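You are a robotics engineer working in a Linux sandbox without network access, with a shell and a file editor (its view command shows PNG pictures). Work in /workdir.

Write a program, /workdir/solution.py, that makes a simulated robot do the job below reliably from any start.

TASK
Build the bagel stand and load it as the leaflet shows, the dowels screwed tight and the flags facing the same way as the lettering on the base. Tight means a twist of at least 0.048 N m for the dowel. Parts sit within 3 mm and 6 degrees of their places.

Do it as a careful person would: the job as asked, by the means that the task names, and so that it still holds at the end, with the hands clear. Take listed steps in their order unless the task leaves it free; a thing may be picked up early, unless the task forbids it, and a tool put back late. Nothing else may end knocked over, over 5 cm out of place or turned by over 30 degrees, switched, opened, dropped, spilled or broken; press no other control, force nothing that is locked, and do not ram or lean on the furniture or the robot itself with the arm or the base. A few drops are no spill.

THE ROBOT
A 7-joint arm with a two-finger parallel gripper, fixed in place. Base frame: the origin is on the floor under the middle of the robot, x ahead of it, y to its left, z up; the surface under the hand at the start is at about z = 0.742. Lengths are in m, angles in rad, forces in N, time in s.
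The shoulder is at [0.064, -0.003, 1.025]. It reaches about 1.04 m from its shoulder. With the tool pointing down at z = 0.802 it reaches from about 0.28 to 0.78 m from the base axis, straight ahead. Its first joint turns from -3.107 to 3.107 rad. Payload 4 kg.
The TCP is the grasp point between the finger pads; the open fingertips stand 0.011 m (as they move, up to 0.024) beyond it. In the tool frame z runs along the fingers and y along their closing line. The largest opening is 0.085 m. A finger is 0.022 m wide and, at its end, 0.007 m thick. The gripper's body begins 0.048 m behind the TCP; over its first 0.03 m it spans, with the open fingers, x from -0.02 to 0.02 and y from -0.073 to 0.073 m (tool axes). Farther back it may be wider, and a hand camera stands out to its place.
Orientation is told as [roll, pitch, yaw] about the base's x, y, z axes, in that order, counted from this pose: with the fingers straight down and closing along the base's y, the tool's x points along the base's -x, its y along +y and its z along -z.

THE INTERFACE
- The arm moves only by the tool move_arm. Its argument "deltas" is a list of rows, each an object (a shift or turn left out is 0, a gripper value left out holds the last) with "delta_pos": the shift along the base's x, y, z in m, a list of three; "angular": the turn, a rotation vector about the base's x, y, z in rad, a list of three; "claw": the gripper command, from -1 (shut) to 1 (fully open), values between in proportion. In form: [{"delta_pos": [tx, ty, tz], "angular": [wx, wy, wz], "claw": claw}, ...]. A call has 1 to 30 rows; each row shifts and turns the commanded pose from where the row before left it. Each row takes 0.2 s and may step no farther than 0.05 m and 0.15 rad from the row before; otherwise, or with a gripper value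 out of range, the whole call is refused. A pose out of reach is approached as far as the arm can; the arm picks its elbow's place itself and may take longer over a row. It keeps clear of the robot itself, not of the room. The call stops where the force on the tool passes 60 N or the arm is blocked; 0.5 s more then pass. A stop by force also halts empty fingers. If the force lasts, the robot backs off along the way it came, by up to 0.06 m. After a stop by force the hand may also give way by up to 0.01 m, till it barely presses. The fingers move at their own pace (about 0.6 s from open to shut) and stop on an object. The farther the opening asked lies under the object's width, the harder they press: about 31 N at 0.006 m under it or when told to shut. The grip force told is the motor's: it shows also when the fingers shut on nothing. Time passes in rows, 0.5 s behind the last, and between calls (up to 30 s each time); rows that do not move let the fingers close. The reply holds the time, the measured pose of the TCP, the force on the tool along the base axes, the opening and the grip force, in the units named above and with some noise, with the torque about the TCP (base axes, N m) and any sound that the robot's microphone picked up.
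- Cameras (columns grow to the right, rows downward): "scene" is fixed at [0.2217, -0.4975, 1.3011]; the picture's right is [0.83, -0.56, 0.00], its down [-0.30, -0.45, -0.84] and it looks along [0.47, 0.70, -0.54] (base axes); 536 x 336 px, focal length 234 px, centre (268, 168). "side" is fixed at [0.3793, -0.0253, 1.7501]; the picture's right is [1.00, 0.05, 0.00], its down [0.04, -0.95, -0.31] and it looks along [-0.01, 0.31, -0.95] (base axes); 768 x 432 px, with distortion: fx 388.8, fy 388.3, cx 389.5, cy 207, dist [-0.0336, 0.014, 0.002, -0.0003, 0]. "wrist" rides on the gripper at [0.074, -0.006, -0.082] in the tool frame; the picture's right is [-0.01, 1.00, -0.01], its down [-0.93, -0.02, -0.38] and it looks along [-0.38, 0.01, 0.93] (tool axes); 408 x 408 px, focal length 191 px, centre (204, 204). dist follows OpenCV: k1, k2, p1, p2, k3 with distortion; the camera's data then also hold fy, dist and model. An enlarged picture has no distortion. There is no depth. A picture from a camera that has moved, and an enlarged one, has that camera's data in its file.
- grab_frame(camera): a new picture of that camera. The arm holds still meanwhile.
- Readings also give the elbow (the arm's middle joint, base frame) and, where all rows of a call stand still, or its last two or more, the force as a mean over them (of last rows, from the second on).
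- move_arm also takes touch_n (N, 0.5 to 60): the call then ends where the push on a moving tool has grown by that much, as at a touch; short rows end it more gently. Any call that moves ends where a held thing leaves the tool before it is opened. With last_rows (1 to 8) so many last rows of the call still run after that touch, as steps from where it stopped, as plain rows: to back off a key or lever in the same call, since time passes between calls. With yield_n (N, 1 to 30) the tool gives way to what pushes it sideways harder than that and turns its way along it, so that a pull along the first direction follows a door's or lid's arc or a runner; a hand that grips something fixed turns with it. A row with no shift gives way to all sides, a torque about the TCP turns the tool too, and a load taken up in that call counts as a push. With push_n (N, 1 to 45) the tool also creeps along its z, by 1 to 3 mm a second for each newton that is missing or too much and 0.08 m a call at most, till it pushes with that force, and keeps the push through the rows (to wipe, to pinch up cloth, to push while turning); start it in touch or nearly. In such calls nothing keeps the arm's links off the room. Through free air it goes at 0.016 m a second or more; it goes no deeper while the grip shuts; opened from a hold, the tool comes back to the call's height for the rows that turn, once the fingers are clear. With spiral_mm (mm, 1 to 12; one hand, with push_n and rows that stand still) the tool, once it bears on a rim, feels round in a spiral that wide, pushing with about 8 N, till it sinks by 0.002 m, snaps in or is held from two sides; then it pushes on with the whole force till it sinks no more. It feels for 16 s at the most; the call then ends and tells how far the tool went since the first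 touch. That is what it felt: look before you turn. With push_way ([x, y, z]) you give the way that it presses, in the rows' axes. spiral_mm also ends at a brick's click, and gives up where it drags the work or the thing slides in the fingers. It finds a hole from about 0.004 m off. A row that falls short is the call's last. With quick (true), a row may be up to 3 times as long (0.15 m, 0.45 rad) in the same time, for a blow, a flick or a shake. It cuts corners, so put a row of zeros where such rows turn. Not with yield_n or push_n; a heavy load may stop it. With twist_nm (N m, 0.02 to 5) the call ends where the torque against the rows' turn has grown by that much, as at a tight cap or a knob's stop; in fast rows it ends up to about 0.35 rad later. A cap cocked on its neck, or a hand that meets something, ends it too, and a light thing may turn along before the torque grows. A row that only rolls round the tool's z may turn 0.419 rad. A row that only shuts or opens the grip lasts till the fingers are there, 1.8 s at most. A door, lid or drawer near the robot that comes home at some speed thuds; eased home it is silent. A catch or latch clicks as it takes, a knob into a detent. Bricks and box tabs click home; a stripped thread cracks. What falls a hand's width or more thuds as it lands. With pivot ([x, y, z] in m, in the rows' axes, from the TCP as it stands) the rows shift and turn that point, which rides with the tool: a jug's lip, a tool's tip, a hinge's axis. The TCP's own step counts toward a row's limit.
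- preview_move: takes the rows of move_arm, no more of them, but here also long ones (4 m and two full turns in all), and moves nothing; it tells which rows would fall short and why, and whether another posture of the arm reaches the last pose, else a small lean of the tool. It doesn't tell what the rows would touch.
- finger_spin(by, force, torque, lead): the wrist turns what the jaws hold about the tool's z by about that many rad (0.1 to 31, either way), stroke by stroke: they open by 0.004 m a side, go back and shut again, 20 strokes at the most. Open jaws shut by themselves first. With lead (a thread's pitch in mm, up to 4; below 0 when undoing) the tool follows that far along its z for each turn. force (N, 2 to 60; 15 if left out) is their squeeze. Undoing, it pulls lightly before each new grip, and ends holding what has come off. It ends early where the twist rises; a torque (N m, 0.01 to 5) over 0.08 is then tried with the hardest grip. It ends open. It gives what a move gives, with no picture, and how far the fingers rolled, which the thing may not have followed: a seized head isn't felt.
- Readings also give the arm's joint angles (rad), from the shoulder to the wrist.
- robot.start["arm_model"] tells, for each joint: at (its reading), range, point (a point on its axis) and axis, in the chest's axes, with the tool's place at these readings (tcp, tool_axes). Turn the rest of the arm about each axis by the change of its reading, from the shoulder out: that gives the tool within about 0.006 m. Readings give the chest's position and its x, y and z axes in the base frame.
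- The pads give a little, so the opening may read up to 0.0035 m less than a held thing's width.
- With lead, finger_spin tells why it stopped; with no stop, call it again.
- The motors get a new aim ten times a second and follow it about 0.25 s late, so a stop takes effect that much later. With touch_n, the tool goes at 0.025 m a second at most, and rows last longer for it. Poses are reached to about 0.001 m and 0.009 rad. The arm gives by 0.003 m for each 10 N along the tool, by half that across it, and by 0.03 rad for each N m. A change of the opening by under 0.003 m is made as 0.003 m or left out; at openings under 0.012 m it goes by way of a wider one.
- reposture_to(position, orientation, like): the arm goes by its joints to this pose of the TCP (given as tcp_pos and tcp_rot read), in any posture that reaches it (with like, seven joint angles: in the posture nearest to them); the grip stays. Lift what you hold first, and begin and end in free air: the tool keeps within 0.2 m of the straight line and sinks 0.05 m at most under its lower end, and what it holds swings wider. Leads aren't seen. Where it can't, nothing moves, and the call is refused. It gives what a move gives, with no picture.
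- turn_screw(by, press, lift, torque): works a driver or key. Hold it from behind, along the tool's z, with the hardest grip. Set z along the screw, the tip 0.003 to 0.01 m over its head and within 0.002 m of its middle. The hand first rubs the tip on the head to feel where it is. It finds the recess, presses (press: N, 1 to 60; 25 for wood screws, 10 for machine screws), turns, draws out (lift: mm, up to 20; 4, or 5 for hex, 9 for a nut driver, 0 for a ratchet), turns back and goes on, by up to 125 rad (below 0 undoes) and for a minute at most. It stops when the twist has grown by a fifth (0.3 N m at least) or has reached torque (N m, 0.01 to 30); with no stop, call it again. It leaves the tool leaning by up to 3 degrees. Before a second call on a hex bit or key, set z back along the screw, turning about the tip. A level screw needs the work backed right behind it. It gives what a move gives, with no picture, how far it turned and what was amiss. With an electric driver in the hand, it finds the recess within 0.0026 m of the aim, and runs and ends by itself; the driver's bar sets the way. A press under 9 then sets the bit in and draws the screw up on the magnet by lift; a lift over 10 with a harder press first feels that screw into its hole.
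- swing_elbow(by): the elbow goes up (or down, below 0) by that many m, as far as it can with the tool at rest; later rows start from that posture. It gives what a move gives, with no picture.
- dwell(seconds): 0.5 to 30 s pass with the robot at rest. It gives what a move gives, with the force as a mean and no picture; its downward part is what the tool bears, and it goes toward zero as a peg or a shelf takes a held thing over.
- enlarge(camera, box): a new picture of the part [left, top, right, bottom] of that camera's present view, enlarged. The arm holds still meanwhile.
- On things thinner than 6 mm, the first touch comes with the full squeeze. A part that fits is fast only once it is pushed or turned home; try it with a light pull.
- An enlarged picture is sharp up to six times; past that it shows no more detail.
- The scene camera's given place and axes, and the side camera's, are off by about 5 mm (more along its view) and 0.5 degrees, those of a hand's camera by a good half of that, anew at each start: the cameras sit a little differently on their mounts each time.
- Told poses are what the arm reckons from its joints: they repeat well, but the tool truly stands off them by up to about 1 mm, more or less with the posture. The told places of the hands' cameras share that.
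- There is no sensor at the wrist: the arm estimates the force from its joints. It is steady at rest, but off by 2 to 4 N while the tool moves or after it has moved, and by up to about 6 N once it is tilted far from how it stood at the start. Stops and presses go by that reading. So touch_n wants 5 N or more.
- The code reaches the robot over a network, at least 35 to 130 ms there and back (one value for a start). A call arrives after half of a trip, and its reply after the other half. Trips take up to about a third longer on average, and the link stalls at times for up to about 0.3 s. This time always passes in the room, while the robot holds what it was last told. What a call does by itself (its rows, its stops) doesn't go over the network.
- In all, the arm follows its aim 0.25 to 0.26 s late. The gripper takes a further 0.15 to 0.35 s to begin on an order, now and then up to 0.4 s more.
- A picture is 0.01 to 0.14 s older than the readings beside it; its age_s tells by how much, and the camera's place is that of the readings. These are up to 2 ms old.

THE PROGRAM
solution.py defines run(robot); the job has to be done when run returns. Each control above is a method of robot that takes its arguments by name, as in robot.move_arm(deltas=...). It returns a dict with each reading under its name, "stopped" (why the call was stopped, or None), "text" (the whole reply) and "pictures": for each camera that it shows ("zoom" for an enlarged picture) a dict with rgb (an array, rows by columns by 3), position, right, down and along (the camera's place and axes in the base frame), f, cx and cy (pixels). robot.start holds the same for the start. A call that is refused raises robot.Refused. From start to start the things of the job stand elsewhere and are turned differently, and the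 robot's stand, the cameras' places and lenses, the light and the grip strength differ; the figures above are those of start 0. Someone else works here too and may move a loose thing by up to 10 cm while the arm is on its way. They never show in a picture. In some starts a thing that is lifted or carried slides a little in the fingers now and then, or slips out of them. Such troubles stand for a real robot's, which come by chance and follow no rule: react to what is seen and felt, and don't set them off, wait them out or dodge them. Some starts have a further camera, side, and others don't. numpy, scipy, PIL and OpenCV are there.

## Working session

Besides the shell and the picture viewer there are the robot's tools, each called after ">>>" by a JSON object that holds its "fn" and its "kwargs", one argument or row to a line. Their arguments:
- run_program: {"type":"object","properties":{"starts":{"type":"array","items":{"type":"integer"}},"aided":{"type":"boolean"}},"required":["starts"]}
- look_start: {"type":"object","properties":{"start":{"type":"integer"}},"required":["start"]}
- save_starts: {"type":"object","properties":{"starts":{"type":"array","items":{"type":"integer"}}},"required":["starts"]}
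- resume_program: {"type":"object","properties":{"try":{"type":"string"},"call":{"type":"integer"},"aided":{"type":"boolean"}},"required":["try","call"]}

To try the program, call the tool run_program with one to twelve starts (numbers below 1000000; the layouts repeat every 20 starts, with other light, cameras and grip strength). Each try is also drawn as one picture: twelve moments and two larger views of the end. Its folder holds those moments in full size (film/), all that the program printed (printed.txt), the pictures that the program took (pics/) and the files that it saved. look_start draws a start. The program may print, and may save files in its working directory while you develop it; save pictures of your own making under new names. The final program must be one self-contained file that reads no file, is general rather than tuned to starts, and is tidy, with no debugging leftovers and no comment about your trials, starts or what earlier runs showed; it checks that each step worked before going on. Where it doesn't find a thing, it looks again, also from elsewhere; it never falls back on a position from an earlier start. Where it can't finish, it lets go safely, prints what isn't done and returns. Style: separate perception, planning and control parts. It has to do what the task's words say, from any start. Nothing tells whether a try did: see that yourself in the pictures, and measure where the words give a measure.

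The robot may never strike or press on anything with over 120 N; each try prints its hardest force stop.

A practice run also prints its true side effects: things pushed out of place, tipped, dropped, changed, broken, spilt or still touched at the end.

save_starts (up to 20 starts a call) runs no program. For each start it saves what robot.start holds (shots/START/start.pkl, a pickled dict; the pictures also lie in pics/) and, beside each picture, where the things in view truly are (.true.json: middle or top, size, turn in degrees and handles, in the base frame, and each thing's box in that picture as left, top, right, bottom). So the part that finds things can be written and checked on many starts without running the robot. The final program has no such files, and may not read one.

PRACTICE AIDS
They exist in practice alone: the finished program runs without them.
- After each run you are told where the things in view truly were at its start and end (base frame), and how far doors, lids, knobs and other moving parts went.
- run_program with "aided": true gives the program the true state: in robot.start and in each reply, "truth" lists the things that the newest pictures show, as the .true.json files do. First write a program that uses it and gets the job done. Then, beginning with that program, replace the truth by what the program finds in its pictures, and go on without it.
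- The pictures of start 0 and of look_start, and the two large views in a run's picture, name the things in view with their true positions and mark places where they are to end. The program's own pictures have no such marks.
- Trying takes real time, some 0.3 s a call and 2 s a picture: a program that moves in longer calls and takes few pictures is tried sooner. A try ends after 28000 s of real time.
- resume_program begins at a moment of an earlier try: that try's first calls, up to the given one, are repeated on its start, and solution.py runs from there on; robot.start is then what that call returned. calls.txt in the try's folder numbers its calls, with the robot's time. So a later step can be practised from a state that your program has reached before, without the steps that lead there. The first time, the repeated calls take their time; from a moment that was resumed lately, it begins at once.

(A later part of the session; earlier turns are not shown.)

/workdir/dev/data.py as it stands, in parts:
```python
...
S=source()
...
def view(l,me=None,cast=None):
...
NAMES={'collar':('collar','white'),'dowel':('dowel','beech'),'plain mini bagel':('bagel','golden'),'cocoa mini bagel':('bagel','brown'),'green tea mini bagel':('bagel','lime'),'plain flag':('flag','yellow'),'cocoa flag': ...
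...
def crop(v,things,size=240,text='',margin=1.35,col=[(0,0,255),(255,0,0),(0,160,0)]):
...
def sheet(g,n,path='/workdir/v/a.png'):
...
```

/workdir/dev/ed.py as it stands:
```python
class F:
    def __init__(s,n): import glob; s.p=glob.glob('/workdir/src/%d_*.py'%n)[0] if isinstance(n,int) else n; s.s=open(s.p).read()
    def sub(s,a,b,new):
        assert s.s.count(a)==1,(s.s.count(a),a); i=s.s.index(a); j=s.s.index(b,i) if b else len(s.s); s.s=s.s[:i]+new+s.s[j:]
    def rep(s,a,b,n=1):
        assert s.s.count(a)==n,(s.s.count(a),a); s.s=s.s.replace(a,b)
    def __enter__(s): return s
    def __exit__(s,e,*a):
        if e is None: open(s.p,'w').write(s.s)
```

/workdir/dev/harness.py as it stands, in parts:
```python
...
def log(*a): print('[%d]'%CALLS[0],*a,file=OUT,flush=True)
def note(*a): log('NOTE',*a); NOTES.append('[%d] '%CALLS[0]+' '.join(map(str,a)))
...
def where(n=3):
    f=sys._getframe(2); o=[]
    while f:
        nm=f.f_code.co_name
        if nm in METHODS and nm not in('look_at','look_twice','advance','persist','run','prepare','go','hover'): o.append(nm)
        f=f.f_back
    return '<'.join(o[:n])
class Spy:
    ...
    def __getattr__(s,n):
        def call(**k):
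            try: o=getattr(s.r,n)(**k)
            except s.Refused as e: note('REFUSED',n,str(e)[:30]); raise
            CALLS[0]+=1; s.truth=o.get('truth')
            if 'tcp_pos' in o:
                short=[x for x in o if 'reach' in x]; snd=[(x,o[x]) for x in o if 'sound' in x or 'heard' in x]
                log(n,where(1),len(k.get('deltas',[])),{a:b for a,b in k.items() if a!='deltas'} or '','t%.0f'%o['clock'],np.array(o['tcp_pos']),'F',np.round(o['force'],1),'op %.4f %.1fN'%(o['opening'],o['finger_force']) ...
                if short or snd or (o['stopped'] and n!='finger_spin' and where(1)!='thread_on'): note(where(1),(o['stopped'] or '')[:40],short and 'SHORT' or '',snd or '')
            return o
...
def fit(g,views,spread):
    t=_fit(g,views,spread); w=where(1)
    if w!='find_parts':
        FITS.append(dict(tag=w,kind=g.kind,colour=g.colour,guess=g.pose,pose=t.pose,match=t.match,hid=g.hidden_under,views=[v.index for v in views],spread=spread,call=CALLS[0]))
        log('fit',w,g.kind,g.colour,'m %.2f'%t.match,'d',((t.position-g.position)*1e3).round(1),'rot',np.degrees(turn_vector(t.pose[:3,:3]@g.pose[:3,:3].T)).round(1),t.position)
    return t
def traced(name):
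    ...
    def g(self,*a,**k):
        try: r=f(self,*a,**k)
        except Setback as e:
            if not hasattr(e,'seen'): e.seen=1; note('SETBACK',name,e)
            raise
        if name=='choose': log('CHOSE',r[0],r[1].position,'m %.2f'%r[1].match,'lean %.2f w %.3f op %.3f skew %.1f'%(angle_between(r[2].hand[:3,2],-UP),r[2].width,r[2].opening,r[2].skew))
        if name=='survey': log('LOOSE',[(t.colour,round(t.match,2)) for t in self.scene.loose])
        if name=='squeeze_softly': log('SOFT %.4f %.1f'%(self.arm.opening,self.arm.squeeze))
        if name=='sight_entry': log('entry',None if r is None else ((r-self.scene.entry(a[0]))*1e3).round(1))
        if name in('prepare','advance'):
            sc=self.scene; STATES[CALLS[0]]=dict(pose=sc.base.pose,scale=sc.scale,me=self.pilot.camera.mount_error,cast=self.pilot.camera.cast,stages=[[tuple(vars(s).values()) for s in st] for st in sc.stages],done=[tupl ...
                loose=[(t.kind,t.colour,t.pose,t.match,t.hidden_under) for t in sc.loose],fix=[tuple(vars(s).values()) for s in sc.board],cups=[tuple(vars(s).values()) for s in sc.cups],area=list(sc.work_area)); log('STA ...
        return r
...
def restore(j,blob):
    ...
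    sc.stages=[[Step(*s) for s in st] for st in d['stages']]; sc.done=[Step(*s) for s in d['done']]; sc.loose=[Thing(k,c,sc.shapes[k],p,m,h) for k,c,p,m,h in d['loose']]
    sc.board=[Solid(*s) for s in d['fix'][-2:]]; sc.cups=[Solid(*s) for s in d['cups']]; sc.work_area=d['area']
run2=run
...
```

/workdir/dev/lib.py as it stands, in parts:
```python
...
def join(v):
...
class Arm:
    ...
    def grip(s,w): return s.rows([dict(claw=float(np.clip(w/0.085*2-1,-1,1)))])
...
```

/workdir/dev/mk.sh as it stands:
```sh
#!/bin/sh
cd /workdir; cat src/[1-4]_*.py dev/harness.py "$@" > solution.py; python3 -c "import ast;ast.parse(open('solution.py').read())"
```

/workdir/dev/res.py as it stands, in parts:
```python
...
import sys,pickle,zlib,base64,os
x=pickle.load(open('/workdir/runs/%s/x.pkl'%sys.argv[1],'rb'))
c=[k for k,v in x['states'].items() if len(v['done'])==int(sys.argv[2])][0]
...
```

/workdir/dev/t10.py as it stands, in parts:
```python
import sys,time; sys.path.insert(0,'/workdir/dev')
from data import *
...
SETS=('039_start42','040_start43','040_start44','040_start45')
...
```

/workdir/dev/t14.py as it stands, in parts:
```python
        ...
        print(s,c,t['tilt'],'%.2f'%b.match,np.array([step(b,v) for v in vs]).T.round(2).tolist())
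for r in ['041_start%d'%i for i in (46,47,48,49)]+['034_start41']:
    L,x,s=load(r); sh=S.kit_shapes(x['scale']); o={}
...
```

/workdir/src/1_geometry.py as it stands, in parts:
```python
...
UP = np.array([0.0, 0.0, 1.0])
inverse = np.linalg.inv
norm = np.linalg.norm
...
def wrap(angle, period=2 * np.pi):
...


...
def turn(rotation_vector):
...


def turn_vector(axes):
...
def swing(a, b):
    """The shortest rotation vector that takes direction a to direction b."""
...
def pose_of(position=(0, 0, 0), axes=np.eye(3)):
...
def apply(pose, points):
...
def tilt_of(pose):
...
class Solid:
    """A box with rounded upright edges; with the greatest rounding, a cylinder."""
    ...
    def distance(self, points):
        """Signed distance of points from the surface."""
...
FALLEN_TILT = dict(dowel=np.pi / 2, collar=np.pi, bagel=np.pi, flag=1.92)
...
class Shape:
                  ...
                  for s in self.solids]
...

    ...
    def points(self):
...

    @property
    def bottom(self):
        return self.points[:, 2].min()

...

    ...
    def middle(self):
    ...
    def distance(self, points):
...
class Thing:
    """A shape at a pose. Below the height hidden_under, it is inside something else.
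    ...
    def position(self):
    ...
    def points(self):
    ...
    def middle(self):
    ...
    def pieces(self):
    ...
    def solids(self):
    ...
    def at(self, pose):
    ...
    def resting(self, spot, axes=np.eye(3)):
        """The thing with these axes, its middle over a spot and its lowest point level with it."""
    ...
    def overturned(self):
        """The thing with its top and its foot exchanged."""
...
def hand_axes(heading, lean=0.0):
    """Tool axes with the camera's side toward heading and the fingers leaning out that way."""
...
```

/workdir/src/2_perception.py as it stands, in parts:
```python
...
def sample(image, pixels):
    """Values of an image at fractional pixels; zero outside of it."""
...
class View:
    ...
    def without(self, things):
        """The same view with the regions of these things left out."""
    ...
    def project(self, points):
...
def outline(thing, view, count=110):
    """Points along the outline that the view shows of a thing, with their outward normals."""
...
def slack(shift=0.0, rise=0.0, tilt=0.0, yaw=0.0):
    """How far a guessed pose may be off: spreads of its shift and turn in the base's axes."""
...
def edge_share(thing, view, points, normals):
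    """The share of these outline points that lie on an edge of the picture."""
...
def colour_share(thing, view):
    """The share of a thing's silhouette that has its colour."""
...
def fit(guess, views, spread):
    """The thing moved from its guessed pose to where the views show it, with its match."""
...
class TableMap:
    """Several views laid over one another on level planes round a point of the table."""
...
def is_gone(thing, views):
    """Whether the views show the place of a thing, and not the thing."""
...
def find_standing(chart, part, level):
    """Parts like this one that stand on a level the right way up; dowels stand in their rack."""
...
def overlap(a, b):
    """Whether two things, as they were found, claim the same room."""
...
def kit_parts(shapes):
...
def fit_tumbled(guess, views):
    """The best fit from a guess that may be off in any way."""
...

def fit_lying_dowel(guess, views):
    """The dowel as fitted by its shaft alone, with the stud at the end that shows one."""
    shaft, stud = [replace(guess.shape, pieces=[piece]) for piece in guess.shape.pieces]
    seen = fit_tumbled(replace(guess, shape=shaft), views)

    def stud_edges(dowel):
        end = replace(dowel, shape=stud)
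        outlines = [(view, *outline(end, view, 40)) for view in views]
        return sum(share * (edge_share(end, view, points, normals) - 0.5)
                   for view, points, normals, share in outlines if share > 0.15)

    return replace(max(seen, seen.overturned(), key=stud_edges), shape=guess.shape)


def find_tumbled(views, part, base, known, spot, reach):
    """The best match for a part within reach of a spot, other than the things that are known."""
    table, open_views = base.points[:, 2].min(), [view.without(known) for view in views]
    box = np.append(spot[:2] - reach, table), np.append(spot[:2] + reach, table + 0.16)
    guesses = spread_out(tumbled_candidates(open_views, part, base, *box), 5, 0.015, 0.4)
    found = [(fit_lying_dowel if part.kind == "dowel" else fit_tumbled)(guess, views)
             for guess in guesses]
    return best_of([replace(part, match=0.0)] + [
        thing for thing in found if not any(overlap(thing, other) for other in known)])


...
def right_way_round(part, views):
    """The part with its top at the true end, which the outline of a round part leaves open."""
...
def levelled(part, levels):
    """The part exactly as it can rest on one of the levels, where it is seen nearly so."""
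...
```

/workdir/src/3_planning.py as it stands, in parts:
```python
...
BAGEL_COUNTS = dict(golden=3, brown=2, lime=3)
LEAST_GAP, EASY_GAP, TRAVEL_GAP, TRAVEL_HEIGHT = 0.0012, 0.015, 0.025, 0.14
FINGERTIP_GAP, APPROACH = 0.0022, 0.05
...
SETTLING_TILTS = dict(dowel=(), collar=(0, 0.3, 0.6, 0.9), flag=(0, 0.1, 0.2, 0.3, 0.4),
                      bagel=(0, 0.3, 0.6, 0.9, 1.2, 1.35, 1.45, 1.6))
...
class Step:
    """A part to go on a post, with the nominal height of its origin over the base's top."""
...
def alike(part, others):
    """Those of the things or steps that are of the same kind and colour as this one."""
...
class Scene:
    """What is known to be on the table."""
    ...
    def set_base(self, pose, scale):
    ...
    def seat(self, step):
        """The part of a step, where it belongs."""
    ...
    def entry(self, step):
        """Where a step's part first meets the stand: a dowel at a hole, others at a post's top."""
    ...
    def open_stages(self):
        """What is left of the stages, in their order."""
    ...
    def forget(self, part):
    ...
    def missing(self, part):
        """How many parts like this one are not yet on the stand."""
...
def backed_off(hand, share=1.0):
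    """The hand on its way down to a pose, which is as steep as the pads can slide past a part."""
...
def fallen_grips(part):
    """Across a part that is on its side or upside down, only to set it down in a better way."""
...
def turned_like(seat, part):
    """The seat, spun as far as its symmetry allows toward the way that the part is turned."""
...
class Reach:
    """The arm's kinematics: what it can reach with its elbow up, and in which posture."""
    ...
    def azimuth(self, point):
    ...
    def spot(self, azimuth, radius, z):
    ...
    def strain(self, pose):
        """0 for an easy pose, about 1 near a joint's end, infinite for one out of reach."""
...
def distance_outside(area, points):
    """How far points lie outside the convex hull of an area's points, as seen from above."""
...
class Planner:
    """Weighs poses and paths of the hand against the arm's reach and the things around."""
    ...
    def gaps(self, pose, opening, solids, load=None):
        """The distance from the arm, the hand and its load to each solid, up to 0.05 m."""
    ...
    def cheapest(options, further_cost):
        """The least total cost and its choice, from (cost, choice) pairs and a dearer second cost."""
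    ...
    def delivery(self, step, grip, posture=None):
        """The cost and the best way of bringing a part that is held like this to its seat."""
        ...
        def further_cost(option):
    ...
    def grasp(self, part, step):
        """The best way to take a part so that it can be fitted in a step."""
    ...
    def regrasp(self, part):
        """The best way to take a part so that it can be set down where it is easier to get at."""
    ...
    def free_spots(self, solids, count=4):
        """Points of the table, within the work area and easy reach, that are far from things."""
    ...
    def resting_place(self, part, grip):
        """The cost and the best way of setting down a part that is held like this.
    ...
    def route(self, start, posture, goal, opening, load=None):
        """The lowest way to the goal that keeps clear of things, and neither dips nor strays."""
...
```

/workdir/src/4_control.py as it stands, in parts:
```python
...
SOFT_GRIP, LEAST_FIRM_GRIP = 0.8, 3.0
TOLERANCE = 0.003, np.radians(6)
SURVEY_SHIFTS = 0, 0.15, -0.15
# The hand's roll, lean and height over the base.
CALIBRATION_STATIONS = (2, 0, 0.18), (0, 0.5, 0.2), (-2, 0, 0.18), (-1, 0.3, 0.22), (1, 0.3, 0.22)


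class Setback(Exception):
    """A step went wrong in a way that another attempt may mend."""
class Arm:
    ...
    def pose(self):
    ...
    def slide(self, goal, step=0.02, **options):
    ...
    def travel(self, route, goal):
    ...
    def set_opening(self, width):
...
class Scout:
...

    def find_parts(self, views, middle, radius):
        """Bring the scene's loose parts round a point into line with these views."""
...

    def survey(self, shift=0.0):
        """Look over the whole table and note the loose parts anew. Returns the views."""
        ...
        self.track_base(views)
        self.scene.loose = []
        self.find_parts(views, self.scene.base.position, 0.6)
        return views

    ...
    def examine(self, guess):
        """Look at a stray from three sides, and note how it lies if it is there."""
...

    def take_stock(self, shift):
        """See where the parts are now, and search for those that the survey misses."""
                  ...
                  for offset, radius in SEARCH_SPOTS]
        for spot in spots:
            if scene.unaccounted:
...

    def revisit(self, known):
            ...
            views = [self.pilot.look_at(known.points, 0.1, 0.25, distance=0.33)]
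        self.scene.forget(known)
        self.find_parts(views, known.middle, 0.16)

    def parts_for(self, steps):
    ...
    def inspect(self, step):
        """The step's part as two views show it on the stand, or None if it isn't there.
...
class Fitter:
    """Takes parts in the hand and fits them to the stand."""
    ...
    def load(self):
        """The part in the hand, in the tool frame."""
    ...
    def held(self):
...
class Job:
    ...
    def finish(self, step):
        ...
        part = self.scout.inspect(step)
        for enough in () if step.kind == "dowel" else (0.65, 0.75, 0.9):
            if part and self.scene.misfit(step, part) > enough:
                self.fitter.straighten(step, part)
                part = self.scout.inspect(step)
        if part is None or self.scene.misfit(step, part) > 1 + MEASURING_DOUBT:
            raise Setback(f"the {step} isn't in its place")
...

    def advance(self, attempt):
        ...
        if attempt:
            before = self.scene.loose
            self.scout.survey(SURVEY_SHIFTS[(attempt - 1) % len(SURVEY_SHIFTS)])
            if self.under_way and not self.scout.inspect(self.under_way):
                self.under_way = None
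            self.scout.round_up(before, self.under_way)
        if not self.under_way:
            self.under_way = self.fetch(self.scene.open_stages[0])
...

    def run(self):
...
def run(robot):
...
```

```bash
cd /workdir && cat > /tmp/e2.py <<'EOF'
import sys; sys.path.insert(0,'/workdir/dev')
from ed import F
with F(3) as f:
    f.rep('''    @property
    def fitted(self):''','''    def misfit(self, step, part):
        """How far a part is beside or over its seat, or turned against it, in tolerances."""
        error = inverse(turned_like(self.seat(step), part).pose) @ part.pose
        shift = np.maximum(error[:3, 3], [-1, -1, 0])
        return max(norm(shift) / PLACE_TOLERANCE, norm(turn_vector(error[:3, :3])) / TURN_TOLERANCE)

    @property
    def strays(self):
        return [part for part in self.loose if part.stray]

    @property
    def fitted(self):''')
    f.rep('''LEAST_GAP, EASY_GAP''','''PLACE_TOLERANCE, TURN_TOLERANCE = 0.003, np.radians(6)
LEAST_GAP, EASY_GAP''')
with F(4) as f:
    f.rep('''TOLERANCE = 0.003, np.radians(6)
''','''# Misfits, in tolerances: those that get a part straightened at each look, and the most that
# measuring errors can explain.
NOTABLE_MISFITS, MOST_MISFIT = (0.65, 0.75, 0.9), 1.5
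''')
    f.rep('''SURVEY_SHIFTS = 0, 0.15, -0.15
''','''SURVEY_SHIFTS = 0, 0.15, -0.15
# Bearings from that of the base, and distances from the shoulder.
SEARCH_SPOTS = (0, 0.5), (0, 0.72), (0.45, 0.6), (-0.45, 0.6), (0.8, 0.6), (-0.8, 0.6)
''')
    f.sub('    def find_parts(self','    def survey','''    def find_parts(self, views, middle, radius, doubted):
        """Bring the scene's loose parts round a point into line with these views.

        Doubted parts are kept only if they are seen again. Parts in new places are strays.
        """
        scene, before = self.scene, self.scene.loose
        views = [view.without(scene.fitted + scene.strays) for view in views]
        scene.loose = [old for old in before
                       if old.stray or not (old in doubted or is_gone(old, views))]
        chart = TableMap(views, middle, radius)
        found = [thing for part in kit_parts(scene.shapes)
                 if scene.missing(part) and (part.kind != "dowel" or len(views) > 1)
                 for thing in find_standing(chart, part, scene.table)
                 if distance_outside(scene.base.points[:, :2], thing.middle[None]) > 0]
        for part in found:
            if scene.stages and not part.hidden_under:
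                part.stray = not any(overlap(part, old) for old in before)
        scene.note(found)

''')
    f.rep('''        self.scene.loose = []
        self.find_parts(views, self.scene.base.position, 0.6)
''','''        self.find_parts(views, self.scene.base.position, 0.6, self.scene.loose)
''')
    f.sub('    def take_stock(self','        for spot in spots:','''    def round_up(self):
        """See how the strays lie, and search for the parts that aren't accounted for."""
        scene = self.scene
        for part in scene.strays:
            self.examine(part)
        spots = [] if scene.last_handled is None else [scene.last_handled]
        spots += [self.reach.spot(self.ahead + turned, radius, 0) for turned, radius in SEARCH_SPOTS]
''')
    f.rep('''        self.scene.forget(known)
        self.find_parts(views, known.middle, 0.16)
''','''        self.find_parts(views, known.middle, 0.16, [old for old in self.scene.loose if overlap(old, known)])
''')
    f.sub('''            before = self.scene.loose
''','''        if not self.under_way:''','''            self.scout.survey(SURVEY_SHIFTS[(attempt - 1) % len(SURVEY_SHIFTS)])
            if not (self.under_way and self.scout.inspect(self.under_way)):
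                self.under_way = None
                self.scout.round_up()
''')
    f.rep('''        for enough in () if step.kind == "dowel" else (0.65, 0.75, 0.9):
            if part and self.scene.misfit(step, part) > enough:
''','''        for notable in NOTABLE_MISFITS:
            if part and step.kind != "dowel" and self.scene.misfit(step, part) > notable:
''')
    f.rep('> 1 + MEASURING_DOUBT:','> MOST_MISFIT:')
with F('/workdir/dev/harness.py') as f:
    f.sub("        if name=='choose'","        if name=='survey'","""        if name=='grasp': log('CHOSE',a[0].kind,a[0].colour,a[0].position,'m %.2f tilt %.2f'%(a[0].match,tilt_of(a[0].pose)),'lean %.2f w %.3f op %.3f skew %.1f'%(a[1].lean,a[1].width,a[1].opening,a[1].skew))
        if name=='examine': note('STRAYS',[(t.colour,'%.2f'%t.match,t.middle.round(3).tolist(),round(np.degrees(tilt_of(t.pose)))) for t in self.scene.strays])
        if name=='rearrange': note('REARRANGE',a[0].kind,r)
        if name=='straighten': note('STRAIGHTEN',a[0].kind,'%.2f'%self.scene.misfit(*a))
        if name=='inspect' and r: log('MISFIT',a[0],'%.2f'%self.scene.misfit(a[0],r))
""")
    f.rep("if w!='find_parts':","if w not in('find_parts','find_stray'):")
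    f.rep("'look_twice'","'look_around'")
    f.rep("except s.Refused as e: note('REFUSED',n,str(e)[:30]); raise","except s.Refused as e: (log if n=='reposture_to' else note)('REFUSED',n,str(e)[:30]); raise")
    f.rep("area=list(sc.work_area))","area=list(sc.work_area),shifts=sc.post_shifts.copy())")
    f.rep("sc.work_area=d['area']","sc.work_area=d['area']; sc.post_shifts=d.get('shifts',sc.post_shifts)")
    f.rep("[-900:]","[-1300:]")
EOF
python3 /tmp/e2.py
cat > dev/drop2.py <<'EOF'

# injects a drop on the way to the stand for some parts
DROP=dict(dowel=3,collar=1,bagel=2,flag=3)
_line_up=Fitter.line_up
def line_up(self,step):
    if 'rng' not in EXTRA: EXTRA['rng']=np.random.default_rng(int(self.arm.pose[0,3]*1e5)%9973); EXTRA['dropped']=[]
    rng=EXTRA['rng']; arm,pl=self.arm,self.planner
    if DROP.get(step.kind) and str(step)+str(step.height) not in EXTRA['dropped']:
        DROP[step.kind]-=1; EXTRA['dropped'].append(str(step)+str(step.height)); frac=rng.uniform(-0.1,1.1)
        goal=pl.delivery(step,self.grip,arm.posture)[1].waiting
        r=pl.route(arm.pose,arm.posture,goal,arm.opening,self.load)
        if frac>=1: arm.travel(r,goal)
        else:
            arm.slide(r.lifted,0.03); P=np.array(r.postures); t=frac*(len(P)-1); k=int(t)
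            if frac>0: arm.swing(list(P[1:k+1])+[P[k]+(t-k)*(P[k+1]-P[k])])
        arm.set_opening(self.grip.width+0.014); arm.robot.dwell(seconds=2); note('DROPPED',step.kind,self.held.middle.round(2))
        raise Setback('x')
    return _line_up(self,step)
Fitter.line_up=line_up
EOF
cat > /tmp/only.py <<'EOF'
DROP=dict(dowel=3)
_js=job_stages
def job_stages(l): return _js(l)[:1]
EOF
dev/mk.sh dev/drop2.py /tmp/only.py
cat > dev/t15.py <<'EOF'
from t10 import *
for r in SETS:
    L,x,s=load(r); sc=scene(x); st=list(x['states'].values())[0]
    sc.board=[S.Solid(*q) for q in st['fix']]; sc.cups=[S.Solid(*q) for q in st['cups']]; sc.work_area=st['area']
    pl=S.Planner(sc,S.Reach(x['start']),x['mount']); stages=[[S.Step(*q) for q in a] for a in st['stages']]; known=list(sc.loose)
    for t,idx in x['sets']:
        k,c=NAMES[t['name']]
        if len(sys.argv)>1 and k not in sys.argv[1:]: continue
        vs=[view(L[i]) for i in idx[:3]]; m=np.array(t['centre']); t0=time.time()
        part=S.Thing(k,c,sc.shapes[k],np.eye(4)); h=0.1 if k=='dowel' else 0.055
        b=S.find_tumbled(vs,part,sc.base,known,m,h)
        b=S.levelled(S.right_way_round(b,vs),(sc.table,sc.base.position[2])); b.stray=True
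        sc.loose=known+[b]; t1=time.time()
        step=S.alike(b,[q for a in stages for q in a])[0]
        g=pl.grasp(b,step); o='direct %.2f'%g[1].lean if g else ''
        if not g:
            g=pl.regrasp(b)
            if g: cost,p=pl.resting_place(*g); o='regrasp lean %.2f w %.3f -> tilt %.2f cost %.1f'%(g[1].lean,g[1].width,S.tilt_of(p.pose),cost)
        print(s,c,k,'tilt',t['tilt'],'z %.3f'%(m[2]-sc.table),'| fit',((b.middle-m)*1e3).round(),round(np.degrees(S.tilt_of(b.pose))),'%.2f'%b.match,o or 'NONE','%.1f %.1f'%(t1-t0,time.time()-t1),flush=True)
EOF
cd dev && python3 t15.py
```

```text
Traceback (most recent call last):
  File "/workdir/dev/t15.py", line 3, in <module>
    L,x,s=load(r); sc=scene(x); st=list(x['states'].values())[0]
                                   ~~~~~~~~~~~~~~~~~~~~~~~~~~^^^
IndexError: list index out of range
```

```bash
cd /workdir/dev && sed -i "s/st=list(x\['states'\].values())\[0\]/st=list((x['states'] or load('038_start42')[1]['states']).values())[0]/" t15.py && python3 t15.py
```

```text
42 white collar tilt 0 z 0.037 | fit [-0. -0. -0.] 0 1.00 direct 0.30 0.6 0.5
42 yellow flag tilt 0 z 0.054 | fit [ 0.  0. -0.] 0 0.94 direct 0.00 1.3 0.0
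42 green flag tilt 80 z 0.016 | fit [-1. -0. -0.] 81 0.92 NONE 1.3 0.1
42 lime bagel tilt 141 z 0.023 | fit [-4. -9. 22.] 70 0.32 direct 0.65 1.3 0.0
42 red flag tilt 0 z 0.054 | fit [-1. -0. -0.] 0 0.89 direct 0.00 1.4 0.0
42 beech dowel tilt 90 z 0.006 | fit [ 49. -48.  -0.] 90 0.71 regrasp lean 1.57 w 0.011 -> tilt 1.57 cost 14.1 0.8 6.6
43 white collar tilt 0 z 0.035 | fit [-1.  0.  0.] 0 1.00 direct 0.30 0.8 0.5
43 yellow flag tilt 110 z 0.010 | fit [ 0. -0. -0.] 110 0.90 regrasp lean 1.52 w 0.024 -> tilt 1.92 cost 11.5 1.4 0.7
43 brown bagel tilt 40 z 0.022 | fit [-0.  0. -0.] 41 1.00 direct 0.00 1.1 0.1
43 green flag tilt 0 z 0.052 | fit [ 0. -0. -0.] 0 0.92 direct 0.00 1.3 0.0
43 beech dowel tilt 90 z 0.005 | fit [ 0. -1.  0.] 90 0.74 regrasp lean 1.57 w 0.011 -> tilt 1.57 cost 11.9 0.7 2.2
43 beech dowel tilt 90 z 0.005 | fit [-48.  28.   0.] 90 0.73 regrasp lean 1.57 w 0.011 -> tilt 1.57 cost 11.9 0.7 2.1
44 white collar tilt 180 z 0.007 | fit [47.  8. 24.] 64 0.29 direct 0.80 0.5 0.2
44 golden bagel tilt 15 z 0.025 | fit [2. 2. 4.] 34 0.73 direct 0.65 1.1 0.1
44 yellow flag tilt 0 z 0.052 | fit [ 0. -1.  1.] 0 0.75 direct 0.00 1.4 0.0
44 white collar tilt 126 z 0.024 | fit [ 0. -1.  1.] 53 0.96 direct 0.00 0.7 0.2
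44 green flag tilt 0 z 0.052 | fit [  4.  -4. -26.] 21 0.19 NONE 0.9 0.5
44 white collar tilt 180 z 0.035 | fit [-1. -1.  1.] 0 0.76 NONE 0.6 1.2
44 lime bagel tilt 0 z 0.088 | fit [ 0. -0.  1.] 1 1.00 direct 0.30 1.1 1.8
44 red flag tilt 110 z 0.009 | fit [ 0. -1.  1.] 110 0.96 NONE 1.3 0.1
44 beech dowel tilt 90 z 0.005 | fit [-0. -0.  1.] 90 0.98 direct -0.82 0.7 0.1
44 beech dowel tilt 90 z 0.005 | fit [-0. -0.  1.] 90 0.82 direct -0.82 0.7 0.1
45 golden bagel tilt 0 z 0.039 | fit [-1.  0.  1.] 0 0.97 direct 0.30 0.9 0.5
45 yellow flag tilt 110 z 0.010 | fit [-1.  1.  1.] 110 0.83 NONE 1.3 0.2
45 white collar tilt 180 z 0.007 | fit [-0.  1.  1.] 0 0.66 direct 0.00 0.8 0.5
45 brown bagel tilt 152 z 0.020 | fit [-12. -32.   3.] 64 0.31 direct 0.65 1.0 0.0
45 green flag tilt 0 z 0.053 | fit [-0.  1.  0.] 0 0.83 direct 0.00 1.3 0.0
45 lime bagel tilt 0 z 0.039 | fit [-0.  1.  1.] 0 0.99 direct 0.30 1.0 0.2
45 red flag tilt 103 z 0.010 | fit [-0.  0.  0.] 104 0.92 NONE 1.3 0.0
45 beech dowel tilt 90 z 0.005 | fit [-0.  0.  1.] 90 0.47 regrasp lean -1.57 w 0.011 -> tilt 1.57 cost 10.3 0.7 4.8
```

```bash
cd /workdir/dev && cat > t15.py <<'EOF'
from t10 import *
def cases(kinds):
  for r in SETS:
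    L,x,s=load(r); sc=scene(x); st=list((x['states'] or load('038_start42')[1]['states']).values())[0]
    sc.board=[S.Solid(*q) for q in st['fix']]; sc.cups=[S.Solid(*q) for q in st['cups']]; sc.work_area=st['area']
    pl=S.Planner(sc,S.Reach(x['start']),x['mount']); stages=[[S.Step(*q) for q in a] for a in st['stages']]
    known=[l for l in sc.loose if any(np.linalg.norm(l.middle-t['centre'])<0.008 for t in x['truth'])]
    for t,idx in x['sets']:
        k,c=NAMES[t['name']]
        if kinds and k not in kinds: continue
        vs=[view(L[i]) for i in idx[:3]]; m=np.array(t['centre'])
        part=S.Thing(k,c,sc.shapes[k],np.eye(4)); h=0.1 if k=='dowel' else 0.055
        b=S.find_tumbled(vs,part,sc.base,known,m,h)
        b=S.levelled(S.right_way_round(b,vs),(sc.table,sc.base.position[2])); b.stray=True
        sc.loose=known+[b]
        yield s,t,vs,sc,pl,b,S.alike(b,[q for a in stages for q in a])[0]
if __name__=='__main__':
    G=[]
    for s,t,vs,sc,pl,b,step in cases(sys.argv[1:]):
        t1=time.time(); m=np.array(t['centre'])
        g=pl.grasp(b,step); o='direct %.2f'%g[1].lean if g else ''
        if not g:
            g=pl.regrasp(b)
            if g: cost,p=pl.resting_place(*g); o='regrasp lean %.2f w %.3f -> tilt %.2f cost %.1f'%(g[1].lean,g[1].width,S.tilt_of(p.pose),cost)
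        print(s,b.colour,b.kind,'tilt',t['tilt'],'z %.3f'%(m[2]-sc.table),'| fit',((b.middle-m)*1e3).round(),round(np.degrees(S.tilt_of(b.pose))),'%.2f'%b.match,o or 'NONE','%.1f'%(time.time()-t1),flush=True)
        G+=[crop(v,[b],160,'%d %s'%(s,b.colour),1.2 if b.kind=='dowel' else 2.2) for v in vs]
    sheet(G,9)
EOF
python3 t15.py flag dowel | grep -v 'tilt 0 '
```

```text
42 green flag tilt 80 z 0.016 | fit [-1. -0. -0.] 81 0.92 NONE 0.1
42 beech dowel tilt 90 z 0.006 | fit [ 49. -48.  -0.] 90 0.71 regrasp lean 1.57 w 0.011 -> tilt 1.57 cost 14.1 6.0
43 yellow flag tilt 110 z 0.010 | fit [ 0. -0. -0.] 110 0.90 regrasp lean 1.52 w 0.024 -> tilt 1.92 cost 11.5 0.7
43 beech dowel tilt 90 z 0.005 | fit [ 0. -1.  0.] 90 0.75 regrasp lean 1.57 w 0.011 -> tilt 1.57 cost 11.9 2.0
43 beech dowel tilt 90 z 0.005 | fit [-49.  27.   0.] 90 0.70 regrasp lean 1.57 w 0.011 -> tilt 1.57 cost 11.9 1.9
44 red flag tilt 110 z 0.009 | fit [ 0. -1.  1.] 110 0.96 NONE 0.1
44 beech dowel tilt 90 z 0.005 | fit [-0. -0.  1.] 90 0.98 direct -0.82 0.1
44 beech dowel tilt 90 z 0.005 | fit [-0. -0.  1.] 90 0.82 direct -0.82 0.1
45 yellow flag tilt 110 z 0.010 | fit [-1.  1.  1.] 110 0.83 NONE 0.1
45 red flag tilt 103 z 0.010 | fit [-0.  0.  0.] 104 0.92 regrasp lean -1.52 w 0.025 -> tilt 1.92 cost 10.6 0.6
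45 beech dowel tilt 90 z 0.005 | fit [-37.   2.  33.] 122 0.52 regrasp lean 1.17 w 0.011 -> tilt 1.57 cost 11.0 11.1
```

View /workdir/v/a.png

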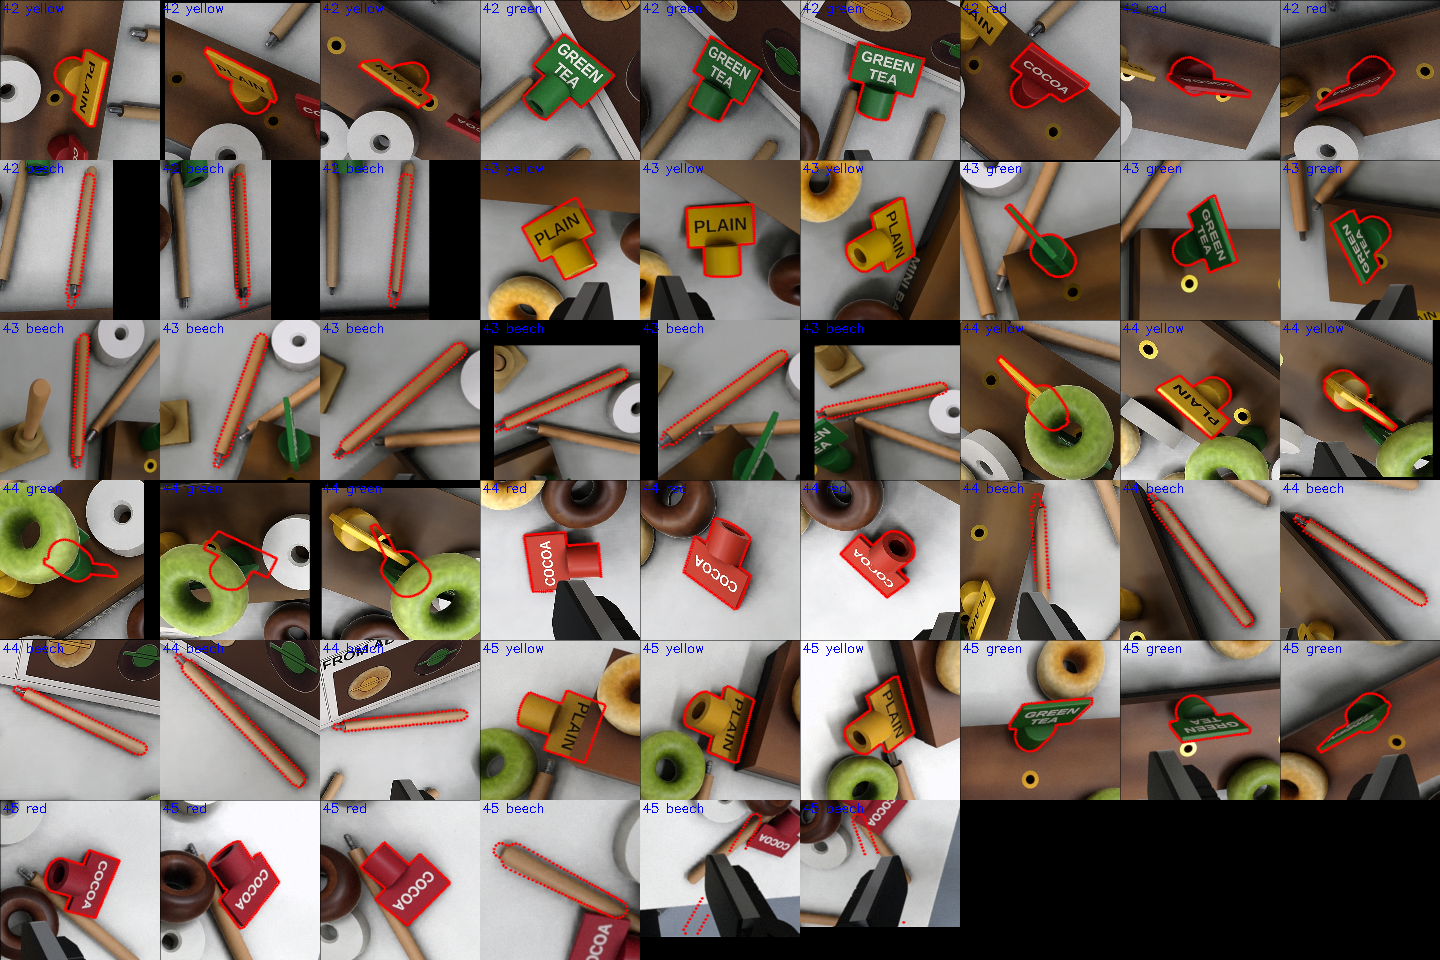

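```bash
cd /workdir/dev && cat > /tmp/e3.py <<'EOF'
import sys; sys.path.insert(0,'/workdir/dev')
from ed import F
with F(2) as f:
    f.sub('def fit_lying_dowel(','def find_tumbled','''def fit_lying_dowel(guess, views):
    """The dowel as fitted by its shaft, then slid and reversed to where its ends are seen."""
    shaft = replace(guess.shape, pieces=guess.shape.pieces[:1])
    seen = replace(fit_tumbled(replace(guess, shape=shaft), views), shape=guess.shape)

    def end_edges(dowel):
        score = 0
        for view in views:
            points, normals, _ = outline(dowel, view, 300)
            ends = np.abs((points - dowel.middle) @ dowel.pose[:3, 2]) > 0.41 * dowel.shape.height
            if ends.any():
                score += ends.sum() * (edge_share(dowel, view, points[ends], normals[ends]) - 0.3)
        return score

    if seen.match < 0.3:
        return seen
    reverse = replace(replace(seen, shape=shaft).overturned(), shape=guess.shape)
    seen = max((dowel.at(dowel.pose @ pose_of(shift * UP)) for dowel in (seen, reverse)
                for shift in np.linspace(-0.015, 0.015, 16)), key=end_edges)
    return fit(seen, views, slack(0.0007, 0.0007, 0.005, 0.005))


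''')
EOF
python3 /tmp/e3.py
cat > t16.py <<'EOF'
from t15 import *
t0=time.time()
for s,t,vs,sc,pl,b,step in cases(['dowel']):
    print(s,((b.middle-t['centre'])*1e3).round(),'%.2f'%b.match,'edges',[round(float(S.edge_share(b,v,*S.outline(b,v)[:2])),2) for v in vs],'col',[round(float(S.colour_share(b,v)),2) for v in vs],'%.1f'%(time.time()-t0))
    P=S.apply(b.pose,np.outer(np.linspace(-0.01,-0.12,20),S.UP))
    print('    ',[[round(float(np.median(S.sample(np.float32(c),v.project(P)))),2) for c in v.hsv] for v in vs]); t0=time.time()
EOF
python3 t16.py
cat > t17.py <<'EOF'
# synthetic single drops: which plans exist
from t10 import *
from collections import Counter
kind=sys.argv[1]; rng=np.random.default_rng(1); C=Counter(); T=[]
for r in ['041_start%d'%i for i in (46,47,48,49)]:
    x=pickle.load(open('/workdir/runs/%s/x.pkl'%r,'rb'))
    for n in dict(dowel=(0,1,2),flag=(14,15,16),bagel=(6,9,12))[kind]:
        d=[v for v in x['states'].values() if len(v['done'])==n][0]
        sc=S.Scene(); sc.set_base(d['pose'],d['scale']); sc.stages=[[S.Step(*q) for q in a] for a in d['stages']]; sc.done=[S.Step(*q) for q in d['done']]
        loose=[S.Thing(k,c,sc.shapes[k],p,m,h) for k,c,p,m,h in d['loose']]; sc.board=[S.Solid(*q) for q in d['fix']]; sc.cups=[S.Solid(*q) for q in d['cups']]; sc.work_area=d['area']
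        pl=S.Planner(sc,S.Reach(x['start']),x['mount']); step=sc.open_stages[0][0]; src=S.alike(step,loose)[0]; loose.remove(src); k=0
        while k<int(sys.argv[2]):
            sc.loose=loose; u=rng.uniform(); spot=src.middle*u+(1-u)*sc.entry(step)+rng.normal(size=3)*0.05; spot[2]=sc.table
            b=S.replace(src.resting(spot,S.turn(rng.uniform(0,7)*S.UP)@S.turn([S.FALLEN_TILT[kind],0,0])),stray=True,hidden_under=0.)
            P=np.vstack([b.points,np.linspace(b.position,2*b.middle-b.position,20)])
            if min(q.distance(P).min() for q in sc.solids()[1:])<0: continue
            k+=1; o=[]; t1=time.time()
            for it in range(4):
                sc.loose=loose+[b]
                if pl.grasp(b,step): o.append('direct'); break
                g=pl.regrasp(b)
                if not g: o.append('NONE'); break
                b=pl.resting_place(*g)[1]; o.append('%.2f'%S.tilt_of(b.pose)+(' w%d'%(g[1].width>0.04) if kind=='flag' else ''))
                if S.tilt_of(b.pose)<S.FALLEN_TILT[kind]-0.1: break
            C[' > '.join(o)]+=1; T.append(time.time()-t1)
print(kind,C.most_common(),np.mean(T),np.max(T))
EOF
(python3 t17.py flag 5; python3 t17.py bagel 2) & python3 t17.py dowel 4; wait
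```

```text
42 [ 55. -41.  -0.] 0.78 edges [0.64, 0.32, 0.54] col [0.93, 0.93, 0.93] 1.3
     [[32.02, 0.39, 0.85], [33.39, 0.48, 0.59], [31.88, 0.39, 0.83]]
43 [ 1. -0.  0.] 0.77 edges [0.74, 0.63, 0.58] col [0.98, 0.97, 0.99] 1.3
     [[30.07, 0.56, 0.95], [29.52, 0.55, 1.04], [29.52, 0.52, 0.97]]
43 [-48.  28.   0.] 0.73 edges [0.71, 0.55, 0.6] col [0.98, 0.96, 0.98] 1.2
     [[30.06, 0.54, 1.01], [29.44, 0.56, 1.02], [28.0, 0.48, 0.97]]
44 [ 0. -0.  1.] 0.97 edges [0.75, 0.85, 0.88] col [1.0, 0.98, 0.97] 1.2
     [[28.96, 0.3, 0.81], [29.79, 0.38, 0.84], [29.78, 0.37, 0.87]]
44 [ 0. -1.  1.] 0.84 edges [0.8, 0.71, 0.65] col [0.98, 0.98, 0.97] 1.2
     [[28.66, 0.32, 0.99], [29.08, 0.38, 0.9], [28.3, 0.32, 0.95]]
45 [-31.   2.  29.] 0.51 edges [0.71, 0.39, 0.39] col [0.93, 0.4, 0.23] 1.1
     [[28.59, 0.44, 0.72], [72.52, 0.09, 0.65], [169.7, 0.05, 0.43]]
flag [('1.92 w0 > 0.20 w1', 11), ('0.20 w1', 9), ('1.92 w0 > 0.30 w1', 9), ('1.92 w0 > 1.92 w0 > 1.92 w0 > 1.92 w0', 6), ('NONE', 6), ('1.92 w0 > 1.92 w0 > 0.20 w1', 4), ('1.92 w0 > 0.10 w1', 3), ('1.92 w1 > 0.10 w1', 3), ('1.92 w0 > 0.40 w1', 3), ('1.92 w1 > 0.20 w1', 3), ('1.92 w1 > 1.92 w0 > 1.92 w0 > 1.92 w0', 1), ('0.30 w1', 1), ('0.10 w1', 1)] 9.108844037850698 15.923818588256836
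Still running in the background as job /tmp/bash_jobs.1000/c6f9a34380ae (pid 6451).
```

```bash
cat /tmp/bash_jobs.1000/c6f9a34380ae/stdout | tail -2; kill -- -$(cat /tmp/bash_jobs.1000/c6f9a34380ae/pid); cd /workdir/dev && cat > t18.py <<'EOF'
from t10 import *
x=pickle.load(open('/workdir/runs/041_start47/x.pkl','rb'))
d=[v for v in x['states'].values() if len(v['done'])==16][0]
sc=S.Scene(); sc.set_base(d['pose'],d['scale']); sc.stages=[[S.Step(*q) for q in a] for a in d['stages']]; sc.done=[S.Step(*q) for q in d['done']]
sc.board=[S.Solid(*q) for q in d['fix']]; sc.cups=[S.Solid(*q) for q in d['cups']]; sc.work_area=d['area']
R=S.Reach(x['start']); pl=S.Planner(sc,R,x['mount']); print(R.ranges[:,1], sc.scale)
for lean in (-0.7,0.95,0.75):
    print(lean)
    for rad in (0.4,0.5,0.6,0.7,0.8):
        print(rad,np.array([R.strain(S.pose_of(R.spot(0.8,rad,sc.table+0.03),S.hand_axes(0.8+r,lean))) for r in np.linspace(0,np.pi,9)]).round(1))
f=S.Thing('flag','red',sc.shapes['flag'],np.eye(4)); tb=sc.solids()[:1]; spot=R.spot(0.8,0.6,sc.table)
for g in S.fallen_grips(f):
    if g.penalty==0 and -1.3<g.lean<0:
        o=[]
        for t in (0,0.1,0.2,0.3,0.4,0.5,1.92):
            p=f.resting(spot,S.hand_axes(0.8+(0 if t>1 else 2),g.lean+t)@g.hand[:3,:3].T); o.append(pl.gaps(p.pose@g.hand,g.opening,tb)[0]*1e3)
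        print(round(g.lean,2),round(g.width,3),np.round(o,1))
import cProfile,pstats
b=S.replace(f.resting(R.spot(0.3,0.6,sc.table),S.turn([1.92,0,0])),stray=True); sc.loose=[b]
cProfile.run('pl.regrasp(b)','/tmp/p'); pstats.Stats('/tmp/p').sort_stats('cumtime').print_stats(12)
EOF
timeout 300 python3 t18.py | cut -c1-130
```

```text
     [[28.59, 0.44, 0.72], [72.52, 0.09, 0.65], [169.7, 0.05, 0.43]]
flag [('1.92 w0 > 0.20 w1', 11), ('0.20 w1', 9), ('1.92 w0 > 0.30 w1', 9), ('1.92 w0 > 1.92 w0 > 1.92 w0 > 1.92 w0', 6), ('NONE', 6), ('1.92 w0 > 1.92 w0 > 0.20 w1', 4), ('1.92 w0 > 0.10 w1', 3), ('1.92 w1 > 0.10 w1', 3), ('1.92 w0 > 0.40 w1', 3), ('1.92 w1 > 0.20 w1', 3), ('1.92 w1 > 1.92 w0 > 1.92 w0 > 1.92 w0', 1), ('0.30 w1', 1), ('0.10 w1', 1)] 9.108844037850698 15.923818588256836
[3.054 2.199 3.054 2.531 3.054 2.042 3.054] 0.9391429786363211
-0.7
0.4 [0.4 0.4 0.2 0.1 0.1 0.1 0.9 inf inf]
0.5 [1.  0.8 0.5 0.3 0.1 0.  0.2 inf inf]
0.6 [inf inf inf 0.6 0.2 0.1 0.1 0.7 inf]
0.7 [inf inf inf inf inf 0.1 0.1 0.2 inf]
0.8 [inf inf inf inf inf inf 0.2 0.3 inf]
0.95
0.4 [inf inf 0.7 0.4 0.8 inf inf inf inf]
0.5 [inf 0.7 0.1 0.4 0.8 inf inf inf inf]
0.6 [0.1 0.  0.1 0.4 0.8 inf inf inf inf]
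0.7 [0.  0.  0.2 0.5 inf inf inf inf inf]
0.8 [0.  0.1 0.3 inf inf inf inf inf inf]
0.75
0.4 [inf inf 0.7 0.4 0.8 inf inf inf inf]
0.5 [0.7 0.3 0.1 0.5 0.9 inf inf inf inf]
0.6 [0.  0.  0.2 0.6 0.8 1.2 inf inf inf]
0.7 [0.  0.1 0.4 0.5 inf inf inf inf inf]
0.8 [0.  0.2 0.2 inf inf inf inf inf inf]
-1.17 0.024 [-53.  -38.9 -24.5  -9.8  -5.5  -3.8   9.3]
-0.97 0.024 [-26.8 -12.   -7.6  -5.7  -3.7  -1.6   9.1]
-1.17 0.047 [-34.2 -20.4  -6.4   7.7  14.   15.1   4.2]
-0.97 0.047 [-8.3  6.3 13.2 14.8 16.2 17.5  3.7]
Tue Jan  5 09:49:19 2027    /tmp/p

         7160582 function calls (7160538 primitive calls) in 12.443 seconds

   Ordered by: cumulative time
   List reduced from 180 to 12 due to restriction <12>

   ncalls  tottime  percall  cumtime  percall filename:lineno(function)
        1    0.000    0.000   12.444   12.444 {built-in method builtins.exec}
        1    0.000    0.000   12.444   12.444 <string>:1(<module>)
        1    0.000    0.000   12.444   12.444 /tmp/S.py:1539(regrasp)
        1    0.000    0.000   12.443   12.443 /tmp/S.py:1510(best_grip)
     45/1    0.007    0.000   12.430   12.430 /tmp/S.py:1476(cheapest)
       44    0.000    0.000   12.429    0.282 /tmp/S.py:1519(further_cost)
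       44    0.000    0.000   12.228    0.278 /tmp/S.py:1543(<lambda>)
       44    0.002    0.000   12.227    0.278 /tmp/S.py:1541(<lambda>)
       44    0.043    0.001   12.225    0.278 /tmp/S.py:1558(resting_place)
     1898    0.024    0.000   10.649    0.006 /tmp/S.py:1574(tightness)
     1942    0.025    0.000    9.395    0.005 /tmp/S.py:1465(tightness)
     5826    1.928    0.000    9.111    0.002 /tmp/S.py:1450(gaps)
```

```bash
cd /workdir/dev && cat > /tmp/e4.py <<'EOF'
import sys; sys.path.insert(0,'/workdir/dev')
from ed import F
with F(3) as f:
    f.sub('    def resting_place(self','    def raised','''    def resting_place(self, part, grip):
        """The cost and the best way of setting down a part that is held like this.

        It is left so that it settles upright, or else lying where a leaning hand can right it.
        """
        table, *others = self.scene.solids(but=part)
        fallen, opening, options = FALLEN_TILT[part.kind], grip.width + 0.014, []
        spots = list(self.free_spots(others))

        def laid(spot, heading, lean):
            return part.resting(spot, hand_axes(heading, lean) @ grip.hand[:3, :3].T)

        for tilt, way in itertools.product([*SETTLING_TILTS[part.kind], fallen], (1, -1)):
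            lean = wrap(grip.lean + way * tilt)
            trial = laid(spots[0], 0, lean).pose @ grip.hand
            if abs(lean) > 1 or self.gaps(trial, grip.width, [table])[0] < 0.0005:
                continue
            for spot, roll in itertools.product(spots, np.linspace(-2.8, 2.8, 15)):
                heading = self.reach.azimuth(spot) + roll
                placed = laid(spot, heading, lean)
                hands = [placed.pose @ grip.hand]
                if tilt == fallen:
                    hands.append(pose_of(placed.position, hand_axes(heading + np.pi * (way < 0), 0.9)))
                strain = sum(max(map(self.reach.strain, (hand, backed_off(hand)))) for hand in hands)
                options.append((6 * tilt + strain, (placed, hands)))

        def tightness(option):
            placed, hands = option
            axis = np.linspace(placed.position, 2 * placed.middle - placed.position, 12)
            room = min(solid.distance(np.vstack([placed.points, axis])).min() for solid in others)
            return np.inf if room < 0.01 else 0.02 / room + sum(
                self.tightness(hand, opening, others, (0, 1)) for hand in hands)

        cost, best = self.cheapest(options, tightness, enough=0.5)
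        return cost, best and best[0]

''')
    f.sub('    def cheapest(options','    def rank','''    def cheapest(options, further_cost, enough=0.0):
        """The least total cost and its choice, from (cost, choice) pairs and a dearer second cost.

        The search ends where no other choice can be better by more than enough.
        """
        best = np.inf, None
        for cost, choice in sorted(options, key=lambda option: option[0]):
            if cost + enough >= best[0]:
                break
            best = min(best, (cost + further_cost(choice), choice), key=lambda option: option[0])
        return best

''')
EOF
python3 /tmp/e4.py; export OMP_NUM_THREADS=1 OPENBLAS_NUM_THREADS=1
(timeout 280 python3 t17.py flag 4; timeout 250 python3 t17.py bagel 1) & timeout 550 python3 t17.py dowel 3; wait
```

```text
flag [('1.92 w0 > 0.10 w1', 18), ('NONE', 8), ('1.92 w0 > 0.20 w1', 8), ('0.20 w1', 4), ('1.92 w1 > 0.10 w1', 3), ('0.10 w1', 3), ('0.30 w1', 3), ('1.92 w1 > 0.20 w1', 1)] 1.382579098145167 2.9186489582061768
bagel [('1.45', 5), ('1.35', 4), ('3.14 > 1.45', 1), ('1.60', 1), ('3.14 > 1.35', 1)] 5.442534069220225 15.565301895141602Traceback (most recent call last):
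  File "/workdir/dev/t17.py", line 23, in <module>
    b=pl.resting_place(*g)[1]; o.append('%.2f'%S.tilt_of(b.pose)+(' w%d'%(g[1].width>0.04) if kind=='flag' else ''))
                                                         ^^^^^^
AttributeError: 'NoneType' object has no attribute 'pose'
```

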